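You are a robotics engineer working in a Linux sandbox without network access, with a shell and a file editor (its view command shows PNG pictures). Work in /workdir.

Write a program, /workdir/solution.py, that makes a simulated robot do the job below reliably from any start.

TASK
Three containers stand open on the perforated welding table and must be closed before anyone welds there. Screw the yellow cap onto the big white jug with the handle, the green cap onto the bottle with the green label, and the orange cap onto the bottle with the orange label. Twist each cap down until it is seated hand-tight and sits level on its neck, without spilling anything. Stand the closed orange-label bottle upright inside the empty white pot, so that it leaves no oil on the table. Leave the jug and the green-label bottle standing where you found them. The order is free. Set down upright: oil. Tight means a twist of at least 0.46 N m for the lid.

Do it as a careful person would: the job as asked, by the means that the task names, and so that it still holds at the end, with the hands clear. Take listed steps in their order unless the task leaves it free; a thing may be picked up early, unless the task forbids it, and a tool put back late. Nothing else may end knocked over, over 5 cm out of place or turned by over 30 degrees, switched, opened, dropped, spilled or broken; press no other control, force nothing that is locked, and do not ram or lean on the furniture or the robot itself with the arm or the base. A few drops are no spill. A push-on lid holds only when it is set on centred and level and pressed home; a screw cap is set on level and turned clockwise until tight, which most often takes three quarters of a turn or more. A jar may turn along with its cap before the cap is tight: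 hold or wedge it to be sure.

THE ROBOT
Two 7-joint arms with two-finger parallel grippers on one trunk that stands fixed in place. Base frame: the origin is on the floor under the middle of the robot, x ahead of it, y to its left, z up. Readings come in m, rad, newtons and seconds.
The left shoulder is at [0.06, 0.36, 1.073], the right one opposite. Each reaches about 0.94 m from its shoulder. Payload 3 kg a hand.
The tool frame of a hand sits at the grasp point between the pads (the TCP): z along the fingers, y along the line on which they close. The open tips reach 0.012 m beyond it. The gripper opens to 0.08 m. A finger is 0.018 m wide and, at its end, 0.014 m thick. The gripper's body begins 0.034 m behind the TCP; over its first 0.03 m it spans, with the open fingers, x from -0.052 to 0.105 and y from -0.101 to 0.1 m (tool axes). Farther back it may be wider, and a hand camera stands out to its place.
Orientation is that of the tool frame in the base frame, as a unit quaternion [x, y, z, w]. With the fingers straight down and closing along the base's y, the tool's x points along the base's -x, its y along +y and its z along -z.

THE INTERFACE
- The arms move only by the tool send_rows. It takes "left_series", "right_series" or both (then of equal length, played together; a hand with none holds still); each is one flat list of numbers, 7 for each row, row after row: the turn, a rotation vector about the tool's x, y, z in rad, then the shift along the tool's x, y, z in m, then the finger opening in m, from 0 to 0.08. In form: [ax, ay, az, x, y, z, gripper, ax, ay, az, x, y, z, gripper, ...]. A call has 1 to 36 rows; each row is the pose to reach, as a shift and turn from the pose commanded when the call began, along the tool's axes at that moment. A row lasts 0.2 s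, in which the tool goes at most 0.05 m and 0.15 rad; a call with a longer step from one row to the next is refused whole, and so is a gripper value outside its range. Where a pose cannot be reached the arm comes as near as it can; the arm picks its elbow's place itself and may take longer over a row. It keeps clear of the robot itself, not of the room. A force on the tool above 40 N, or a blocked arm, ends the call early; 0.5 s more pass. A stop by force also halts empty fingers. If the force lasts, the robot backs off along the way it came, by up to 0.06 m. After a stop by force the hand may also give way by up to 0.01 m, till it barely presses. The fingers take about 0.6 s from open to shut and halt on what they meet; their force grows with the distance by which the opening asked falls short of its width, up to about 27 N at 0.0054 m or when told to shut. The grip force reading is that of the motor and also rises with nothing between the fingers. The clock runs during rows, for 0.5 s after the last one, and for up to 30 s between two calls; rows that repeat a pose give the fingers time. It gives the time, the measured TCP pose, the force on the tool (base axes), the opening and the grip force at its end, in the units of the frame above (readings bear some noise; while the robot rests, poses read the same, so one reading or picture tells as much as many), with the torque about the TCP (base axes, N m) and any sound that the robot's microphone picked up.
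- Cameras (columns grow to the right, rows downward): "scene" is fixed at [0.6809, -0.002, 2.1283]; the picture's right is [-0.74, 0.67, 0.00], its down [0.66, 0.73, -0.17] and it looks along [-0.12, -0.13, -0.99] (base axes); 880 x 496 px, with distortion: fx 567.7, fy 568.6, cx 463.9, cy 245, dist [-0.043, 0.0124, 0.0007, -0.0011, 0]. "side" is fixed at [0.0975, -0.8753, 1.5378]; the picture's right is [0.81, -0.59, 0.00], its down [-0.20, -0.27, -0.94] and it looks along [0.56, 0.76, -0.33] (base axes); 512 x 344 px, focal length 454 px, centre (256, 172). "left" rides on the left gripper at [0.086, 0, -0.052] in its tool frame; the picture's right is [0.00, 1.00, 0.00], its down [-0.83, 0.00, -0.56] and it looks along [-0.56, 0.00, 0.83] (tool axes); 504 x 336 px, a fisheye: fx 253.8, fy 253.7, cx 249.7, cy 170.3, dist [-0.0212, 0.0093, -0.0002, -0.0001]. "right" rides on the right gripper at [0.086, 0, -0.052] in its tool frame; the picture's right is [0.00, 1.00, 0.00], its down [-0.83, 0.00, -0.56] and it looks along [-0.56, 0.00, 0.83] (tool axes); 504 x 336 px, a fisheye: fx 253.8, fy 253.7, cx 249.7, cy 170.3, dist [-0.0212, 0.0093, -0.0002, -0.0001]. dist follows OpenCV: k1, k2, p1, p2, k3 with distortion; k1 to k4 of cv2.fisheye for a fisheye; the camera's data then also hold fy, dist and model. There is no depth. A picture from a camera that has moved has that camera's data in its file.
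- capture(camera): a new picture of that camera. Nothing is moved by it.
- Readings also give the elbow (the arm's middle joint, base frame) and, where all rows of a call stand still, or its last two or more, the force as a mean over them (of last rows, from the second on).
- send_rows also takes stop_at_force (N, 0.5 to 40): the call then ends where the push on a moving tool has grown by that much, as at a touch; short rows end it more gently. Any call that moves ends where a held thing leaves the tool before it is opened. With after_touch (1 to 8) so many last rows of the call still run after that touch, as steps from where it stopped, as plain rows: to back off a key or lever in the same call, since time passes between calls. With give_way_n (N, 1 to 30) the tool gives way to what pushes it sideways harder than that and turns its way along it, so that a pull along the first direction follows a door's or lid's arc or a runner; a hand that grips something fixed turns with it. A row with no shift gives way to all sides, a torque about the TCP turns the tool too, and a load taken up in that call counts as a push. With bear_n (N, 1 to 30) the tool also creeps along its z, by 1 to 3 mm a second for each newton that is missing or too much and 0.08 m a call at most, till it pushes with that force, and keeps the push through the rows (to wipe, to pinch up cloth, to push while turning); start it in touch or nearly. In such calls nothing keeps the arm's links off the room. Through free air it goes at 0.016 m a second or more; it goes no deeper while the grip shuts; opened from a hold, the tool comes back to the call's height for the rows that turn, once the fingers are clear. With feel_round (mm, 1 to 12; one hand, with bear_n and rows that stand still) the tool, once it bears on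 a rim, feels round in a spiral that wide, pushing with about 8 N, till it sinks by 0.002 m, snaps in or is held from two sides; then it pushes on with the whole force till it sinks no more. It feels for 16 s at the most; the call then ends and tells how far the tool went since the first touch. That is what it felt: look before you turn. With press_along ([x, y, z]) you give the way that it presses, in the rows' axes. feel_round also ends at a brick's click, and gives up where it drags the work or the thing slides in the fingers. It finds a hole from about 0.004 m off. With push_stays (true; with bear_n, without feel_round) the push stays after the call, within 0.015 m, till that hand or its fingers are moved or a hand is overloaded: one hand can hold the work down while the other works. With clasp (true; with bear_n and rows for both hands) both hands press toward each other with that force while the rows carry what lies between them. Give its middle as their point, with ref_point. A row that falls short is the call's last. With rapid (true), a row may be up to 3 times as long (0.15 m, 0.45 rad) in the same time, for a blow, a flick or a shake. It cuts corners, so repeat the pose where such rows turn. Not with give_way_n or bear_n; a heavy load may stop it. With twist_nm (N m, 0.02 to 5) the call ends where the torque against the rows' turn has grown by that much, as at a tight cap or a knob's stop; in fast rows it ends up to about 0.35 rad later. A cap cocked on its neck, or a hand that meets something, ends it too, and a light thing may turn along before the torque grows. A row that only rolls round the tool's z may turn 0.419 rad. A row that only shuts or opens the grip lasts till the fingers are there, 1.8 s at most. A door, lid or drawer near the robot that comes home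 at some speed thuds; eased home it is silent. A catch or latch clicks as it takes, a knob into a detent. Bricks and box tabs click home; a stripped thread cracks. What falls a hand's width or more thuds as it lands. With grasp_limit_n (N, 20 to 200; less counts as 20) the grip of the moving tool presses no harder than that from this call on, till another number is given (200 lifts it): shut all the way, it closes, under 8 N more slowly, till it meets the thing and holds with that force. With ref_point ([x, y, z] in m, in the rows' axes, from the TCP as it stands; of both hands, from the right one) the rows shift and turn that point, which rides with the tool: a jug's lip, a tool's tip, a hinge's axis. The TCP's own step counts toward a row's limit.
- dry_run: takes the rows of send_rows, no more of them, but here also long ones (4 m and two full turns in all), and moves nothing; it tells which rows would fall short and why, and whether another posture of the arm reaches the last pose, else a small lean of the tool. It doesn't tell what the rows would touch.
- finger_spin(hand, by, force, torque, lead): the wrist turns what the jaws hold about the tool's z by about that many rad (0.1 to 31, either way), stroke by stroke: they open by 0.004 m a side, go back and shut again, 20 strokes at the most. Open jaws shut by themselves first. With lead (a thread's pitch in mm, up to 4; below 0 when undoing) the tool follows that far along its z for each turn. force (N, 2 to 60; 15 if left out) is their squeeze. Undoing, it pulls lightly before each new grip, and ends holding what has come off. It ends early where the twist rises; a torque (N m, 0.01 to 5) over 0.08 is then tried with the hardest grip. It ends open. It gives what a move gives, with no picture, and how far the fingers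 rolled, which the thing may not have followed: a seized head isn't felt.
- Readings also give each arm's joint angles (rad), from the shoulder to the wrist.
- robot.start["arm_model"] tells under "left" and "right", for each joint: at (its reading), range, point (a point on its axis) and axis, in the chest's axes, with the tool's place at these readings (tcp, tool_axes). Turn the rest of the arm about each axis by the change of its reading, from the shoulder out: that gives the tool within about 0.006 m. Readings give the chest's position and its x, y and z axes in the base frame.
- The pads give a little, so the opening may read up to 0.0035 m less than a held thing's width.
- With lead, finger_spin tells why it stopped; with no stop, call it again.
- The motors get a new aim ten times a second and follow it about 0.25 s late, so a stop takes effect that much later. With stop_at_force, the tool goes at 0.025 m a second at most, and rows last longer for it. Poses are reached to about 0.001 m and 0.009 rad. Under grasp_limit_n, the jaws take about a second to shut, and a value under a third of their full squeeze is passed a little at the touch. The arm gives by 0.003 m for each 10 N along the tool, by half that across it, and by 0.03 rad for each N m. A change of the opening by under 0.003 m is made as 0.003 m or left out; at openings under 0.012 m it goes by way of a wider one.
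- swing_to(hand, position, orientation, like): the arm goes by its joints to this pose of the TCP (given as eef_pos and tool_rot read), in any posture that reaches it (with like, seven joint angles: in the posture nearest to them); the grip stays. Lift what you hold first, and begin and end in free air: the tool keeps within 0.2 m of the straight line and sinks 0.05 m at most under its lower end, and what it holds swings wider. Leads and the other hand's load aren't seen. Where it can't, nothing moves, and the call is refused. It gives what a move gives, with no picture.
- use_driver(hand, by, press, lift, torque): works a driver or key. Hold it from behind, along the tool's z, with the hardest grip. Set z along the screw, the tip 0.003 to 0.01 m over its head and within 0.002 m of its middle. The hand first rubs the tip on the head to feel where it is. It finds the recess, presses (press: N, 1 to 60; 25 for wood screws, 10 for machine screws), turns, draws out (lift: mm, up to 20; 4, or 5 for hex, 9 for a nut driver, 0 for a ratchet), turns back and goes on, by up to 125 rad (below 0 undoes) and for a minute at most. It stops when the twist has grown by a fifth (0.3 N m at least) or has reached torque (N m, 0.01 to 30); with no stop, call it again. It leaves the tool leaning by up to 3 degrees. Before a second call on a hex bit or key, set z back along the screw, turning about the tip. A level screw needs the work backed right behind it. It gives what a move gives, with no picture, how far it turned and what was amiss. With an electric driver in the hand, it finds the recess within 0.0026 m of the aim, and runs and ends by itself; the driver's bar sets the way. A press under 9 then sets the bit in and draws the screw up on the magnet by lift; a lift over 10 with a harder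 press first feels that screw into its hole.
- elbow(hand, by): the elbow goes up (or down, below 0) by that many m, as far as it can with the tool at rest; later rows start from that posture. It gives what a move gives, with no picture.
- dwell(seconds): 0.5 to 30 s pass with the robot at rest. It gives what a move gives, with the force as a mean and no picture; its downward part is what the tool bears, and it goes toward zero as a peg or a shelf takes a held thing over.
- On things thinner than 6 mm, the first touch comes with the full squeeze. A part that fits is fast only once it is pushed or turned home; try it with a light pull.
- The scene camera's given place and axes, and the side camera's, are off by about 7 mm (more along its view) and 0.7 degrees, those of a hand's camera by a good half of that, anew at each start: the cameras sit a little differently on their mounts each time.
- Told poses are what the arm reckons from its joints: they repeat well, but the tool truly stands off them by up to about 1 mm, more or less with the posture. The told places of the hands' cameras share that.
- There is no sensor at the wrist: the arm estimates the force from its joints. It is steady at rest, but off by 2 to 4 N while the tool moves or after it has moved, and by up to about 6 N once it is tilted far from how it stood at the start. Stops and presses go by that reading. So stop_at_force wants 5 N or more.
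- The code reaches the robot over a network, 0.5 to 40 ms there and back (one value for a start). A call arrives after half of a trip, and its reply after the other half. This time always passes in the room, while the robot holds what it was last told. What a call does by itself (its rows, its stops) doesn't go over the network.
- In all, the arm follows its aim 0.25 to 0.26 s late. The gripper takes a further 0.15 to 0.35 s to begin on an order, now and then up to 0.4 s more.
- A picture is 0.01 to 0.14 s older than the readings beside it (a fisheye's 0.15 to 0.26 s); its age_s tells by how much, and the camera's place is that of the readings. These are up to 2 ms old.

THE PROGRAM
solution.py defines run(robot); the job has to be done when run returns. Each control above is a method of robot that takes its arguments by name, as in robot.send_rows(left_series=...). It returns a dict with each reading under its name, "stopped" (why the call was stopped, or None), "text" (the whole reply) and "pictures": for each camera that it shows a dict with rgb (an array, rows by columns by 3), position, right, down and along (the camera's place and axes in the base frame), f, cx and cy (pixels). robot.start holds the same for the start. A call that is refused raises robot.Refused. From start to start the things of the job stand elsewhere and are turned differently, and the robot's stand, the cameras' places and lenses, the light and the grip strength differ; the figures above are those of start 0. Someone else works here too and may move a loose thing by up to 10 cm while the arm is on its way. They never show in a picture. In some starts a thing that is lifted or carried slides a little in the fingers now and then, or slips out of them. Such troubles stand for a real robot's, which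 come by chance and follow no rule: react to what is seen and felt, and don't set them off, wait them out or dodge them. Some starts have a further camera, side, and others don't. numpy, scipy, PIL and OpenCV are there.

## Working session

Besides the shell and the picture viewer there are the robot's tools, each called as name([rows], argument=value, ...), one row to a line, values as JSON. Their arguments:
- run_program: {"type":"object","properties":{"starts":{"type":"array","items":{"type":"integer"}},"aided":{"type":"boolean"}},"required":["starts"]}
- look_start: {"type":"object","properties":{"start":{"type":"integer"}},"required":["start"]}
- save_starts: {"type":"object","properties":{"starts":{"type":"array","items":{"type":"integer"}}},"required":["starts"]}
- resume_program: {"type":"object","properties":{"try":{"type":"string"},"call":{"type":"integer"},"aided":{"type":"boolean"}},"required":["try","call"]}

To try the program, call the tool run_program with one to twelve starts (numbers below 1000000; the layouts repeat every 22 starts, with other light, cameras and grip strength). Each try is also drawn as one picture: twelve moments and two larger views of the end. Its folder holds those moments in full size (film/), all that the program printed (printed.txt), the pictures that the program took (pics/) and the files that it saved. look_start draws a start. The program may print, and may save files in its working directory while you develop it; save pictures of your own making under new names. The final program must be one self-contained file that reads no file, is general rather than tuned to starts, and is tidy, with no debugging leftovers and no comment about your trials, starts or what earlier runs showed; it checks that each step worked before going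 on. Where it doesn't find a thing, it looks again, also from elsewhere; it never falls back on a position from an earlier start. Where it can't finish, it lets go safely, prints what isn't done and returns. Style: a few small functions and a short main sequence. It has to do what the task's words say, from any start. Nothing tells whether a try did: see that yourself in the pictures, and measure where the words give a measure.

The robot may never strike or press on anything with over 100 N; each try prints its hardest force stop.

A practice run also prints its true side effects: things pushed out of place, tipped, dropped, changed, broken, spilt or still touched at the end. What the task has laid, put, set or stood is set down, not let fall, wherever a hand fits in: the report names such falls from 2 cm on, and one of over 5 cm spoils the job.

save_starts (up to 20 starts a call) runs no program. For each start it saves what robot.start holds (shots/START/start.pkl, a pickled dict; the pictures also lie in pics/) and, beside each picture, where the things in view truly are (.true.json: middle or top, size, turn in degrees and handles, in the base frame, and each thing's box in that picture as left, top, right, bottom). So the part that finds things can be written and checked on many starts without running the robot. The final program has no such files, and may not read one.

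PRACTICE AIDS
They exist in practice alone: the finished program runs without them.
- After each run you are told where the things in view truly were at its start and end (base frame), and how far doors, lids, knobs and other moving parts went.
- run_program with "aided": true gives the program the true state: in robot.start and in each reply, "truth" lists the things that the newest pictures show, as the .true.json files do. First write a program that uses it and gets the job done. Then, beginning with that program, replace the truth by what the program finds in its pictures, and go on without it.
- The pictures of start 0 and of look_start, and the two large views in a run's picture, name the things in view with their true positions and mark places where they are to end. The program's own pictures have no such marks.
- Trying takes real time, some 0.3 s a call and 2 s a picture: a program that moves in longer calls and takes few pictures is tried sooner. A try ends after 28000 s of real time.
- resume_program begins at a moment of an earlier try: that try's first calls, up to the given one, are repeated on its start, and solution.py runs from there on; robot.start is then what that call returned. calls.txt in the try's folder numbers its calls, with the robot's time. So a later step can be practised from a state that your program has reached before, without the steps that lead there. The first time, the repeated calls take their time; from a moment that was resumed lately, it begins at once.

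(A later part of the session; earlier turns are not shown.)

```bash
cd /workdir; ls; ls runs | tail -20; wc -l dev/p1.py dev/p2.py dev/p3.py dev/dbg.py; cat dev/mk.sh; cat dev/p1.py
```

```text
__pycache__
dev
pics
runs
shots
solution.py
start0
037_start124
037_start125
037_start126
037_start127
037_start128
037_start129
037_start130
037_start131
038_start132
038_start133
038_start134
038_start135
038_start136
038_start137
038_start138
038_start139
038_start140
038_start141
038_start142
038_start147
  383 dev/p1.py
  239 dev/p2.py
  358 dev/p3.py
   34 dev/dbg.py
 1014 total
cd /workdir/dev; cat p1.py p2.py p3.py $1 dbg.py > ../solution.py; python3 -m py_compile ../solution.py && wc -l ../solution.py
"""Screws the caps onto the jug and the two bottles, and stands the oil bottle in the pot."""
from contextlib import suppress
from dataclasses import dataclass
from itertools import product

import cv2
import numpy as np
from scipy.interpolate import interp1d
from scipy.optimize import least_squares
from scipy.spatial import Delaunay
from scipy.spatial.transform import Rotation

TABLE = 0.94          # height of the table top
TRAVEL = 1.29         # height at which the hands cross the table
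HOVER = 0.06          # a hand pauses and looks this far above its goal
CLEAR = 0.027         # the fingers are clear of a thing this far above their grip
MARGIN = 0.006        # least planned gap between the robot and a thing
STROKE = 2.6          # turn of the wrist between two grips on a cap
REST = [0, -0.7, 0, 1.85, 0, 1.85, 0]
UP = np.array([0, 0, 1.0, 0, 0])


class Setback(Exception):
    """A step did not go as it should."""


@dataclass(eq=False)
class Thing:
    """Something that stands upright. Heights count from its base."""
    name: str
    colour: str
    height: float
    shape: list               # its layers: radius, top and, if it is a box, half the flat length and width
    rings: list               # radius and height of the circles that the cameras measure
    grip: float = None        # height at which the fingers take it from above
    cap: 'Thing' = None
    collar: list = ()         # the ring in the cap's colour under a bottle's neck
    capped: bool = False
    tight: bool = False
    place: np.ndarray = None  # middle of its base
    yaw: float = 0
    was_at: np.ndarray = None  # where it stood before the robot shifted it
    was_yaw: float = 0         # how it was turned before the robot twisted its cap

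    @property
    def radius(self):
        radius, _, *flats = self.shape[0]
        return radius + np.linalg.norm(flats)

    @property
    def seat(self):
        """Height of the base of its cap, once that is on."""
        return self.height - self.cap.height + (0.0034 if self.tight else 0.0064)

    @property
    def top(self):
        """The rings of its mouth, or of the cap on it."""
        return np.array([*self.collar, *np.add(self.cap.rings, [0, self.seat])] if self.capped else self.rings)

    @property
    def width(self):
        """Its width where the fingers take it."""
        return 2 * self.top[:, 0].max()


def bottle(colour, radius, height):
    cap = Thing(f'{colour} cap', colour, 0.016, [(0.019, 0.016)],
                [(0.01885, 0.0006), (0.01895, 0.0144), (0.0181, 0.0162)], 0.0155)
    return Thing(f'{colour}-label bottle', colour, height,
                 [(radius, height - 0.053), (radius - 0.007, height - 0.033), (0.02, height + 0.006)],
                 [(0.0146, height)], height - 0.004, cap, [(0.018, height - 0.0185)])


def job_things():
    cap = Thing('yellow cap', 'yellow', 0.022, [(0.024, 0.022)],
                [(0.0237, 0.0003), (0.02345, 0.0187), (0.0228, 0.0211)], 0.019)
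    jug = Thing('jug', 'yellow', 0.268, [(0.015, 0.228, 0.07, 0.044), (0.05, 0.245), (0.024, 0.274)],
                [(0.0208, 0.2558)], 0.267, cap)
    pot = Thing('pot', None, 0.07, [(0.058, 0.07)], [(0.057, 0.07)])
    return jug, bottle('orange', 0.036, 0.178), bottle('green', 0.04, 0.198), pot


# ---------------------------------------------------------------- arms
# A pose is (x, y, z, yaw, pitch): the jaws close horizontally, and the fingers point down,
# tilted by pitch toward the heading yaw.

def attitude(pose):
    return Rotation.from_euler('ZY', np.stack([pose[..., 3], np.pi - pose[..., 4]], -1))


def box(*spans):
    """Points that fill a box."""
    return list(product(*(np.linspace(a, b, int((b - a) / 0.03) + 2) for a, b in spans)))


FINGERS = np.array(box((-0.009, 0.009), (-0.045, 0.045), (-0.01, 0.012))
                   + box((-0.011, 0.011), (-0.06, 0.06), (-0.034, -0.012)))
PALM = np.array(box((-0.028, 0.028), (-0.104, 0.104), (-0.12, -0.036))
                + box((-0.052, 0.112), (-0.016, 0.016), (-0.082, -0.05)))
LINK_RADII = np.array([0.07] * 4 + [0.065] * 7 + [0.06] * 3 + [0.05] * 4)


class Arm:
    def __init__(self, robot, side):
        self.robot, self.side, self.reading = robot, side, robot.start
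        self.sign = 1 if side == 'left' else -1
        self.model = {key: np.array(value) for key, value in robot.start['arm_model'][side].items()}
        for key in 'point', 'tcp':
            self.model[key] += robot.start['chest position']
        self.home = np.array([0.36, 0.33 * self.sign, 1.4, -0.35 * self.sign, 0.12])
        self.pose = np.zeros(5)
        self.opening = 0.08
        self.trail = []           # the poses passed since home, to go back by
        self.taken_at = None      # the pose in which the thing that it carries was taken
        self.note(robot.start, 0)

    def read(self, name):
        return np.array(self.reading[f'{self.side}_{name}'])

    def note(self, reading, near):
        """Keeps a reading and the pose that it tells, with the yaw counted near a given one."""
        self.reading = reading
        _, across, along = Rotation.from_quat(self.read('tool_rot')).as_matrix().T
        yaw = near + (np.arctan2(-across[0], across[1]) - near + np.pi) % (2 * np.pi) - np.pi
        pitch = np.arctan2(along @ [np.cos(yaw), np.sin(yaw), 0], -along[2])
        self.pose = np.array([*self.read('eef_pos'), yaw, pitch])

    def settle(self):
        self.note(self.robot.dwell(seconds=0.5), self.pose[3])

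    def series(self, rows):
        return {f'{self.side}_series': np.c_[rows, np.full(len(rows), self.opening)].ravel().tolist()}

    def rows_to(self, poses):
        """The turns and shifts, along the tool's axes, that lead to the poses."""
        back = Rotation.from_quat(self.read('tool_rot')).inv()
        return np.c_[(back * attitude(poses)).as_rotvec(), back.apply(poses[:, :3] - self.pose[:3])]

    def can_follow(self, path):
        poses = np.linspace(path[:-1], path[1:], 4, axis=1)[:, 1:].reshape(-1, 5)
        return 'fall short' not in self.robot.dry_run(**self.series(self.rows_to(poses)))['text']

    def send(self, rows, near=None, **options):
        """Plays rows; tells why they stopped, if they did."""
        self.note(self.robot.send_rows(**self.series(rows), **options), self.pose[3] if near is None else near)
        return self.reading['stopped']

    def glide(self, goal, pace=0.04, **options):
        """Goes straight to a pose; tells why it stopped, if it did."""
        way = goal - self.pose
        count = int(max(np.linalg.norm(way[:3]) / pace, np.linalg.norm(way[3:]) / 0.13)) + 1
        for poses in np.array_split(np.linspace(self.pose, goal, count + 1)[1:], count // 20 + 1):
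            if self.send(self.rows_to(poses), poses[-1, 3], **options):
                return self.reading['stopped']
        return None

    def move(self, *poses, **options):
        """Goes through poses in free air."""
        for pose in poses:
            stop = self.glide(pose, **options)
            if stop or np.linalg.norm((pose - self.pose)[:3]) > 0.008:
                raise Setback(f'the {self.side} arm did not get through: {stop}')
            self.trail.append(pose)

    def lower(self, pose):
        """Lowers what the hand holds till it bears; tells how far above the pose that was."""
        self.settle()
        self.glide(pose - 0.005 * UP, pace=0.003, stop_at_force=6)
        return self.pose[2] - pose[2]

    def grip(self, opening):
        """Opens or shuts the fingers; tells how far apart they end."""
        self.opening = min(opening, 0.08)
        self.send(np.zeros((1, 6)))
        return self.read('gripper_width')

    def take(self, width):
        """Shuts the fingers on something that wide."""
        if abs(self.grip(0) - width) > 0.005:
            raise Setback(f'the {self.side} hand did not get a proper grip')

    def let_go(self):
        if not self.opening:
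            self.grip(self.read('gripper_width') + 0.016)
        self.taken_at = None

    def holds(self):
        return not self.opening and self.read('gripper_width') > 0.01

    def withdraw(self):
        """Goes home the way it came, and on that way puts back what it still carries."""
        self.settle()
        if self.taken_at is not None and not self.holds():
            self.taken_at, self.trail = None, list(self.approach(self.pose[None])[0])
        while self.taken_at is not None and self.trail[-1] is not self.taken_at:
            self.glide(self.trail.pop())
        if self.taken_at is not None:
            self.lower(self.trail.pop())
        self.let_go()
        while self.trail:
            self.glide(self.trail.pop())
        self.opening = 0.08
        self.go_home()

    def go_home(self):
        self.move(self.home)
        self.trail = []
        if abs(self.read('joint angles')[2]) > 0.3:
            with suppress(self.robot.Refused):
                self.note(self.robot.swing_to(hand=self.side, position=self.home[:3].tolist(), like=REST,
                                              orientation=attitude(self.home).as_quat().tolist()), self.home[3])

    def forward(self, q):
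        """Tool position and axes, joint points and joint axes for a batch of postures."""
        model, turn, shift, points, axes = self.model, np.eye(3)[None], np.zeros((len(q), 3)), [], []
        for angle, point, axis in zip((q - model['at']).T, model['point'], model['axis']):
            points.append(turn @ point + shift)
            turn = turn @ Rotation.from_rotvec(angle[:, None] * axis).as_matrix()
            axes.append(turn @ axis)
            shift = points[-1] - turn @ point
        return turn @ model['tcp'] + shift, turn @ model['tool_axes'].T, np.stack(points, 1), np.stack(axes, 1)

    def solve(self, poses, q):
        """The postures near q that reach the poses, well within the joints' ranges, and their misses."""
        low, high = self.model['range'].T + [[0.15, 0.15, 0.15, 0.65, 0.15, 0.15, 0.15], [-0.15] * 7]
        for _ in range(4):
            tcp, tool, points, axes = self.forward(q)
            twist = (attitude(poses) * Rotation.from_matrix(tool).inv()).as_rotvec()
            miss = np.hstack([poses[:, :3] - tcp, 0.3 * twist])
            rates = np.concatenate([np.cross(axes, tcp[:, None] - points), 0.3 * axes], 2)
            step = rates @ np.linalg.solve(rates.transpose(0, 2, 1) @ rates + 1e-4 * np.eye(6), miss[..., None])
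            q = np.clip(q + np.clip(step[..., 0], -0.5, 0.5), low, high)
        return q, np.linalg.norm(miss, axis=1)

    def body(self, q):
        """Points of the fingers and of the palm, and the middles of spheres along the links."""
        tcp, tool, points, axes = self.forward(q)
        shoulder, elbow, wrist, across = points[:, 1], points[:, 3], points[:, 5], axes[:, 5]
        links = ([shoulder + t * (elbow - shoulder) for t in np.linspace(0, 1, 4)]
                 + [elbow + t * (wrist - elbow) for t in np.linspace(0.1, 0.85, 7)]
                 + [wrist + t * across for t in (-0.06, 0, 0.06)]
                 + [tcp - t * tool[..., 2] for t in (0.15, 0.18, 0.21, 0.24)])
        fingers, palm = (tcp[:, None] + part @ tool.transpose(0, 2, 1) for part in (FINGERS, PALM))
        return fingers, palm, np.stack(links, 1)

    def within_reach(self, poses):
        """The poses, drawn toward the shoulder as far as the arm's length demands."""
        wrist = poses[:, :3] - 0.207 * attitude(poses).as_matrix()[..., 2] - self.model['point'][0]
        span = np.linalg.norm(wrist[:, :2], axis=1, keepdims=True)
        excess = np.maximum(span - 0.08 - np.sqrt(0.7 ** 2 - wrist[:, 2:] ** 2), 0)
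        return poses - np.pad(wrist[:, :2] * excess / span, ((0, 0), (0, 3)))

    def approach(self, poses, hover=HOVER):
        """The waypoints down to the poses: at travelling height, hovering, there."""
        above = poses + hover * UP
        gate = above + np.maximum(TRAVEL - above[:, 2:3], 0) * UP
        return [self.within_reach(gate), self.within_reach(above), poses]


# ---------------------------------------------------------------- planning

def gap(points, things, radii=0):
    """Least distance from each set of points to the things."""
    least = np.ones(points.shape[:-1])
    for thing in things:
        x, y, z = np.moveaxis((points - thing.place) @ Rotation.from_euler('z', thing.yaw).as_matrix(), -1, 0)
        for radius, top, *flats in thing.shape:
            length, width = flats or (0, 0)
            out = np.sqrt(np.maximum(abs(x) - length, 0) ** 2 + np.maximum(abs(y) - width, 0) ** 2)
            least = np.minimum(least, np.sqrt(np.maximum(out - radius, 0) ** 2 + np.maximum(z - top, 0) ** 2))
    return (least - radii).min(-1)


@dataclass
class Plan:
    arm: Arm
    path: np.ndarray
    posture: np.ndarray
    merit: float


def best_plan(arm, waypoints, things, cost=0, beside=None):
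    """Of several ways from home, the one with the most room for its cost; None if none is free."""
    paths = np.stack([np.tile(arm.home, (len(waypoints[0]), 1)), *waypoints], 1)
    q = np.tile(arm.solve(arm.home[None], np.array([REST], float))[0], (len(paths), 1))
    room, cost = np.full(len(paths), 0.03), cost + np.zeros(len(paths))
    for leg, t in product(range(len(waypoints)), np.linspace(0, 1, 6)[1:]):
        q, miss = arm.solve(paths[:, leg] * (1 - t) + paths[:, leg + 1] * t, q)
        fingers, palm, links = arm.body(q)
        room = np.min([room, gap(np.hstack([fingers, palm]), things), palm[..., 2].min(1) - TABLE,
                       gap(links, things, LINK_RADII), (links[..., 2] - LINK_RADII).min(1) - TABLE], 0)
        if beside:
            apart = np.linalg.norm(links[:, :, None] - beside.arm.body(beside.posture[None])[2], axis=-1)
            room = np.minimum(room, (apart - LINK_RADII - LINK_RADII[:, None]).min((1, 2)) - 0.02)
        free = (miss < 0.001) & (room > MARGIN)
        paths, q, room, cost = paths[free], q[free], room[free], cost[free]
        if not free.any():
            return None
    merit = room - cost - 0.002 * np.square(q - REST).sum(1)
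    return next((Plan(arm, paths[best, 1:], q[best], merit[best])
                 for best in np.argsort(-merit) if arm.can_follow(paths[best])), None)


def best_of(plans):
    return max(filter(None, plans), key=lambda plan: plan.merit, default=None)


def poses_at(point, yaws, pitches):
    return np.array([[*point, yaw, pitch] for yaw, pitch in product(np.radians(yaws), np.radians(pitches))])


def route(thing, goal, lift, things):
    """Three places through which a thing passes the others, as low and as straight as may be."""
    turn = np.linspace(0, 2 * np.pi, 12)
    base = thing.radius * np.stack([np.cos(turn), np.sin(turn), 0 * turn], 1)
    ends = np.array([thing.place, goal])
    vias = sorted(ends.mean(0) + box((-0.18, 0.18), (-0.12, 0.12), (0, 0)),
                  key=lambda via: np.linalg.norm(ends - via, axis=1).sum() + 0.1 * np.linalg.norm(ends.mean(0) - via))
    for extra, room in product((0, 0.15) if lift > 0.01 else (0,), (0.03, 0.015)):
        for via in vias:
            places = np.array([ends[0], via, ends[1]])
            places[:, 2] = ends[:, 2].max() + lift + extra
            if gap(np.linspace(places[:2], places[1:], 20).reshape(-1, 1, 3) + base, things).min() > room:
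                return places
    return None


def plan_carry(arms, thing, goal, lift, things):
    """Plans to take a thing from above, shift it without turning it, and let go.

    A closed bottle is taken with a leaning hand: pads that are in line with its cap may cling to it."""
    places = route(thing, goal, lift, things)
    if places is None:
        return None
    pitches = (-26, -18, 18, 26, 36) if thing.capped else (-24, -12, 0, 12, 24, 36)
    take = poses_at(thing.place + [0, 0, thing.grip], range(-180, 181, 10), pitches)
    up, via, over, put = (take + [*(place - thing.place), 0, 0] for place in (*places, goal))
    return best_of(best_plan(arm, [*arm.approach(take), up, via, over, *arm.approach(put + CLEAR * UP, 0.035)[::-1]],
                             things, 0.04 * np.abs(take[:, 4])) for arm in arms)


def plan_put(arm, cap, things, floor):
    """Plans to lay a cap down on a free spot between the arms."""
    for spot in free_spots(np.array([0.5, -0.05, TABLE]), cap.radius, things, floor):
        plan = best_plan(arm, arm.approach(poses_at(spot + [0, 0, cap.grip], range(-90, 91, 15), [0])), things)
        if plan:
            return plan
    return None


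def plan_hold(arm, bottle, place, things):
    """Plans to come down round a bottle with level fingers, the camera over the hand."""
    poses = poses_at(place + [0, 0, bottle.height - 0.1], range(-315, 316, 15), [-90])
    poses[:, :3] -= 0.007 * attitude(poses).as_matrix()[..., 2]
    gate, hover, _ = arm.approach(poses, 0.17)
    return best_plan(arm, [gate + [0, 0, 0, 0, 0.8], hover, poses], things)


def plan_twist(arm, vessel, place, things, beside=None):
    """Plans to take the cap on a vessel from straight above and turn it by a stroke."""
    poses = poses_at(place + [0, 0, vessel.height + 0.005], range(-90, 181, 15), [0])
    return best_plan(arm, [*arm.approach(poses), poses - [0, 0, 0, STROKE, 0]], things, beside=beside)


def plan_closing(arms, vessel, place, things):
    """The plans of the hand that turns the cap and, for a bottle, of the hand that holds it."""
    pairs = []
    for turner, holder in arms, arms[::-1]:
        twist, hold = plan_twist(turner, vessel, place, things), None
        if twist and vessel.collar:
            hold = plan_hold(holder, vessel, place, things)
            twist = hold and plan_twist(turner, vessel, place, things, hold)
        if twist:
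            pairs.append((twist, hold))
    return max(pairs, key=lambda pair: sum(plan.merit for plan in pair if plan), default=None)


def free_spots(near, radius, things, floor):
    """Places with room for a thing, ever farther from a given one; floor tells where the table is bare."""
    for far, angle in product(np.arange(0.03, 0.22, 0.03), np.radians(range(0, 360, 20))):
        spot = near + [far * np.cos(angle), far * np.sin(angle), 0]
        if floor.find_simplex(spot[:2]) >= 0 and gap(spot[None], things, radius) > 0.03:
            yield spot
```

```bash
cd /workdir; cat dev/p3.py
```

```text
# ---------------------------------------------------------------- the bench

FIELD = np.array([0.6, -0.07, TABLE]), (0.3, 0.66)    # middle and reach of the table within the arms' range
LOOKOUTS = np.array([[[0.54, 0.44, 1.39, -1.4, -0.3], [0.58, 0.26, 1.36, -0.2, -0.1], [0.56, 0.02, 1.33, 1.2, -0.45]],
                     [[0.58, 0.5, 1.33, -0.6, -0.2], [0.58, 0.14, 1.33, -0.6, -0.1], [0.48, 0.16, 1.36, 0.3, -0.3]]])


class Bench:
    """The robot, and what it knows of the things on the table."""

    def __init__(self, robot):
        self.robot, self.arms = robot, [Arm(robot, 'left'), Arm(robot, 'right')]
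        self.jug, self.oil, self.coolant, self.pot = job_things()
        self.vessels = [self.jug, self.oil, self.coolant]
        self.mounts = {camera: np.zeros(6) for camera in ('scene', 'left', 'right')}
        self.sightings, self.floor = [], None

    def things(self):
        return [*(vessel.cap for vessel in self.vessels if not vessel.capped), self.pot, *self.vessels[::-1]]

    def others(self, *some):
        return [thing for thing in self.things() if thing not in some and thing.place is not None]

    def look(self, arm=None):
        camera = arm.side if arm else 'scene'
        if arm:
            arm.settle()
        return View(self.robot.capture(camera=camera)['pictures'][camera], self.mounts[camera])

    def tour(self, lookouts):
        views = [self.look()]
        for arm in self.arms:
            views.append(self.look(arm))
            for pose in lookouts * [1, arm.sign, 1, arm.sign, 1]:
                arm.move(pose)
                views.append(self.look(arm))
            arm.go_home()
        return views

    def find(self, thing, views):
        """Looks for a thing all over the table, and notes where at least two views show it."""
        place, score = search(views, thing, *FIELD, 0.003)
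        spot, middle, seen = object(), [0, 0, thing.top[:, 1].mean()], []
        for view in views:
            if view.shows(place + middle):
                fit = locate(view, thing, place, 0.01 if view.mount.any() else 0.03)
                if fit.share > 0.5:
                    seen.append(sighting(view, spot, fit.place + middle))
        LOG('find', thing, score=score, n=len(seen), place=place)
        thing.place = None
        if len(seen) > 1 and score > (0.45 if len(thing.top) > 1 else 0.22):
            self.sightings += seen
            thing.place = np.array([*calibrate(self.sightings)[spot], TABLE])

    def survey(self):
        """Finds every thing anew; if one is missing, it looks from other places too."""
        views = []
        for lookouts in LOOKOUTS:
            views += self.tour(lookouts)
            for vessel in self.vessels:
                vessel.capped = True
                LOG('capped', vessel, on=search(views, vessel, *FIELD, 0.003)[1], off=search(views, vessel.cap, *FIELD, 0.003)[1])
                vessel.capped = search(views, vessel, *FIELD, 0.003)[1] > search(views, vessel.cap, *FIELD, 0.003)[1]
                vessel.tight &= vessel.capped
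            for thing in self.things():
                self.find(thing, views)
            if self.others() == self.things():
                break
        if self.jug.place is not None:
            self.jug.yaw = box_yaw(views, self.jug)
        if self.floor is None and len(self.others()) > 2:
            self.floor = Delaunay([thing.place[:2] for thing in self.others()], qhull_options='QJ')
        LOG('survey', self)


def sight(view, thing):
    """Measures a thing from close by; tells how a pose must shift to follow it."""
    fit = locate(view, thing, thing.place, 0.02)
    LOG('sight', thing, fit=fit)
    shift, thing.place = fit.place - thing.place, fit.place
    if fit.share < 0.46 or np.linalg.norm(shift) > 0.013:
        raise Setback(f'the {thing.name} is not where it was')
    return np.r_[shift, 0, 0]


# ---------------------------------------------------------------- steps

NUDGES = 0.001 * np.array([[0, 0], [0, 0], [1, 0], [-1, 0], [0, 1], [0, -1], [2, 0], [-2, 0]])


def turn_over(bench, giver, cap):
    """Passes a cap that was taken upside down to the other hand, which lays it down the right way up."""
    giver.move(*giver.trail[-2::-1], giver.home)
    taker = bench.arms[giver.sign > 0]
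    plan = plan_put(taker, cap, bench.others(cap), bench.floor)
    if not plan:
        raise Setback(f'there is no room to turn the {cap.name} over')
    (gate, hover, put), quarter = plan.path, taker.sign * np.pi / 2
    facing = np.array([0.5, 0.0855 * taker.sign, 1.36, quarter, -np.pi / 2])
    roll, reach = np.linspace(0, [[0, 0, quarter, 0, 0, 0], [0, 0, 0, 0, 0, 0.07]], 6, axis=1)[:, 1:]
    giver.move(np.array([0.5, 0, 1.36, -quarter, giver.taken_at[4] - np.pi / 2]))
    taker.opening = cap.width + 0.02
    taker.move(facing)
    taker.send(roll)
    try:
        taker.send(reach, stop_at_force=12)
        taker.take(cap.width)
        giver.let_go()
        giver.trail, taker.taken_at = [], put
        taker.trail = [gate, hover, put, hover, gate, taker.home, facing]
    finally:
        taker.send(-reach)
        taker.send(-roll, facing[3])
    giver.withdraw()
    taker.withdraw()


def fetch(bench, thing, goal, lift):
    """Takes a thing from above and brings it over a goal. Gives the arm, and the poses there and away."""
    plan = plan_carry(bench.arms, thing, goal, lift, bench.others(thing))
    if not plan:
        raise Setback(f'there is no free way to carry the {thing.name}')
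    arm, (gate, hover, take, up, via, over, put, away, leave) = plan.arm, plan.path
    LOG('fetch', thing, arm=arm.side, pose=np.degrees(take[3:]))
    arm.opening = thing.width + 0.02
    arm.move(gate, hover)
    view = bench.look(arm)
    shift = sight(view, thing)
    arm.move(take + shift + CLEAR * UP)
    arm.move(take + shift, stop_at_force=12)
    arm.take(thing.width)
    arm.taken_at = arm.trail[-1] = arm.pose
    if not thing.cap and is_upturned(view, thing):
        turn_over(bench, arm, thing)
        raise Setback(f'the {thing.name} had to be turned over first')
    arm.move(up + shift, via, over)
    return arm, put - CLEAR * UP, [leave, away]


def leave(arm, way_out):
    """Lets go of a thing that stands, and goes home."""
    if not arm.holds():
        raise Setback(f'something slipped out of the {arm.side} hand')
    arm.let_go()
    arm.trail = [*way_out, arm.pose + CLEAR * UP]
    arm.withdraw()


def carry(bench, bottle, goal, lift):
    arm, put, way_out = fetch(bench, bottle, goal, lift)
    high = arm.lower(put)
    LOG('lowered', bottle, high=high)
    if high > 0.011:
        raise Setback(f'the {bottle.name} did not come down all the way')
    leave(arm, way_out)
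    bottle.place = goal


def seating_pose(view, arm, cap, goal):
    """The pose that brings the cap level to a goal, however it has slid between the fingers."""
    turn, middle = attitude(arm.pose), [0, 0, cap.top[:, 1].mean()]
    carried = (turn * attitude(arm.taken_at).inv()).apply(cap.place + middle - arm.taken_at[:3])
    hinge = turn.apply([0, 1, 0])
    fit = trace(view, cap, arm.pose[:3] + carried - middle, hinge)
    LOG('inhand', cap, fit=fit, slide=fit.place - (arm.pose[:3] + carried - middle))
    if fit.share < 0.35:
        raise Setback(f'the {cap.name} sits badly in the fingers')
    offset = Rotation.from_rotvec(-fit.tilt * hinge).apply(arm.pose[:3] - fit.place - middle)
    return np.r_[goal + middle + offset, arm.pose[3], arm.pose[4] + fit.tilt]


def put_cap_on(bench, vessel):
    """Sets the cap on the neck; where it meets the rim, it is lifted and aimed anew."""
    seat = [0, 0, vessel.seat]
    arm, _, way_out = fetch(bench, vessel.cap, vessel.place + seat, HOVER)
    for nudge in NUDGES:
        view = bench.look(arm)
        sight(view, vessel)
        aside = Rotation.from_euler('z', arm.pose[3]).apply([*nudge, 0])
        pose = seating_pose(view, arm, vessel.cap, vessel.place + seat + aside)
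        arm.move(pose + CLEAR * UP, pose + (vessel.height - vessel.seat + 0.004) * UP)
        LOG('pre', vessel.cap, miss=(arm.pose - pose)[:2] * 1000)
        high = arm.lower(pose)
        LOG('lowered', vessel.cap, high=high, miss=(arm.pose - pose)[:2], force=arm.read('contact_force'))
        if abs(high) < 0.003:
            leave(arm, way_out)
            vessel.capped = True
            return
        arm.move(pose + CLEAR * UP, pose + HOVER * UP)
    raise Setback(f'the {vessel.cap.name} does not go onto the neck')


def hold_bottle(bench, plan, bottle):
    arm, (lookout, hover, pose) = plan.arm, plan.path
    arm.move(lookout)
    shift = sight(bench.look(arm), bottle)
    arm.move(hover + shift)
    arm.move(pose + shift + 0.125 * UP, pose + shift + 0.075 * UP, pace=0.02)
    arm.move(pose + shift, stop_at_force=15)
    arm.take(2 * bottle.radius - 0.002)
    LOG('hold', bottle, arm=arm.side, width=arm.read('gripper_width'), force=arm.read('contact_force'))


def reach_cap(bench, plan, vessel):
    """Brings the open fingers round the cap on a vessel; gives that pose."""
    arm, (gate, hover, pose, _) = plan.arm, plan.path
    arm.opening = vessel.width + 0.016
    arm.move(gate, hover)
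    sight(bench.look(arm), vessel)
    pose = np.r_[vessel.place + [0, 0, vessel.seat + vessel.cap.grip - 0.002], pose[3:]]
    arm.move(pose + CLEAR * UP)
    arm.move(pose, stop_at_force=12)
    return pose


def turn_a_step(arm, step, **options):
    """Turns the hand clockwise; tells the torque on it."""
    if arm.send([[0, 0, step, 0, 0, 0]], **options):
        raise Setback(f'the {arm.side} hand was stopped while it turned')
    return arm.read('wrist_torque')[2]


def is_tight(twists):
    """Whether the twist has risen well above what is asked, or the vessel slides along under it.

    Once it slides, only part of the twist is left by the time the hand has come to rest."""
    return np.mean(twists[-3:]) > 0.55 or np.mean(twists[-15:]) > 0.28


def screw_down(arm, pose, width, push):
    """Turns the cap, bearing down on it, in steps that get finer as it resists, and ends with a firm one."""
    idle, twists = np.mean([turn_a_step(arm, 0.12) for _ in range(8)]), [0] * 15
    for _ in range(3):
        arm.glide(pose + 0.002 * UP)
        arm.glide(pose)
        arm.take(width)
        arm.send(np.zeros((12, 6)), bear_n=push)
        while pose[3] - arm.pose[3] < STROKE - 0.1 and not is_tight(twists):
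            twists.append(turn_a_step(arm, 0.05 if max(twists[-2:]) > 0.2 else 0.12, bear_n=push) - idle)
        if is_tight(twists):
            turn_a_step(arm, 0.15, bear_n=push)
        LOG('stroke', arm, last=arm.read('wrist_torque')[2] - idle, idle=idle, twists=twists[15:], force=arm.read('contact_force'), grip=arm.read('grasp_force'), dz=arm.pose[2] - pose[2])
        arm.send([[0, 0, 0, 0, 0, -0.0004 * push]])
        arm.let_go()
        if is_tight(twists):
            return
    raise Setback('the cap does not get tight')


def tighten(bench, vessel):
    """A bottle is held by the other hand meanwhile; the jug is pressed onto the table."""
    plans = plan_closing(bench.arms, vessel, vessel.place, bench.others(vessel))
    if not plans:
        raise Setback(f'the {vessel.name} is out of reach')
    twist, hold = plans
    if hold:
        hold_bottle(bench, hold, vessel)
    screw_down(twist.arm, reach_cap(bench, twist, vessel), vessel.width, 8 if hold else 30)
    vessel.tight = True
    for plan in filter(None, plans):
        plan.arm.withdraw()


def turned_by(jug):
    return (jug.yaw - jug.was_yaw + np.pi / 2) % np.pi - np.pi / 2


def turn_back(bench, jug):
    """Undoes the turn that the jug made along with its cap."""
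    plans = plan_closing(bench.arms, jug, jug.place, bench.others(jug))
    if not plans:
        raise Setback('the jug is out of reach')
    arm, pose = plans[0].arm, reach_cap(bench, plans[0], jug)
    arm.move(pose - [0, 0, 0, STROKE / 2, 0])
    arm.take(jug.width)
    arm.glide(arm.pose - [0, 0, 0, turned_by(jug), 0])
    arm.withdraw()


def bring_within_reach(bench, vessel):
    """Shifts a bottle that the two hands cannot work on where it stands."""
    others = bench.others(vessel)
    if plan_closing(bench.arms, vessel, vessel.place, others):
        return
    for spot in free_spots(vessel.place, vessel.radius, others, bench.floor) if vessel.collar else ():
        if plan_closing(bench.arms, vessel, spot, others) and plan_carry(bench.arms, vessel, spot, 0.012, others):
            if vessel.was_at is None:
                vessel.was_at = vessel.place
            carry(bench, vessel, spot, 0.012)
            return
    raise Setback(f'there is no place within reach to close the {vessel.name}')


def shortcoming(bench, vessel):
    """What is still amiss with a vessel, if anything."""
    if vessel.place is None:
        return 'was not found'
    if not vessel.tight:
        return 'is not tightly closed'
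    if vessel is bench.oil and (bench.pot.place is None or np.linalg.norm(vessel.place - bench.pot.place) > 0.025):
        return 'is not in the pot'
    if vessel is bench.coolant and vessel.was_at is not None and np.linalg.norm(vessel.place - vessel.was_at) > 0.015:
        return 'is not back in its place'
    if vessel is bench.jug and abs(turned_by(vessel)) > 0.33:
        return 'is turned'
    return None


def work_on(bench, vessel):
    """Does what is left to do with a vessel."""
    for thing in vessel, vessel.cap, bench.pot:
        if thing in bench.things() and thing.place is None and (thing is not bench.pot or vessel is bench.oil and vessel.tight):
            raise Setback(f'the {thing.name} was not found')
    if not vessel.tight:
        bring_within_reach(bench, vessel)
        if not vessel.capped:
            put_cap_on(bench, vessel)
            vessel.was_yaw = vessel.yaw
        tighten(bench, vessel)
    if shortcoming(bench, vessel):
        if vessel is bench.jug:
            turn_back(bench, vessel)
        elif vessel is bench.coolant:
            carry(bench, vessel, vessel.was_at, 0.012)
        elif bench.pot.place is not None:
            carry(bench, vessel, bench.pot.place + [0, 0, 0.004], 0.095)


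def retreat(bench):
    """Takes both hands back, the upper one first; tells whether they got home."""
    for arm in sorted(bench.arms, key=lambda arm: -arm.pose[2]):
        with suppress(Setback, bench.robot.Refused):
            arm.withdraw()
    return all(np.linalg.norm(arm.pose - arm.home) < 0.05 for arm in bench.arms)


def run(robot):
    bench = Bench(robot)
    tries = dict.fromkeys(bench.vessels, 0)
    for _ in range(16):
        if not retreat(bench):
            break
        try:
            bench.survey()
            pending = [vessel for vessel in bench.vessels if shortcoming(bench, vessel) and tries[vessel] < 5]
            if not pending:
                break
            vessel = min(pending, key=tries.get)
            tries[vessel] += 1
            work_on(bench, vessel)
        except (Setback, robot.Refused) as setback:
            print('Setback:', setback)
    retreat(bench)
    for vessel in bench.vessels:
        if shortcoming(bench, vessel):
            print(f'Not done: the {vessel.name} {shortcoming(bench, vessel)}.')
```

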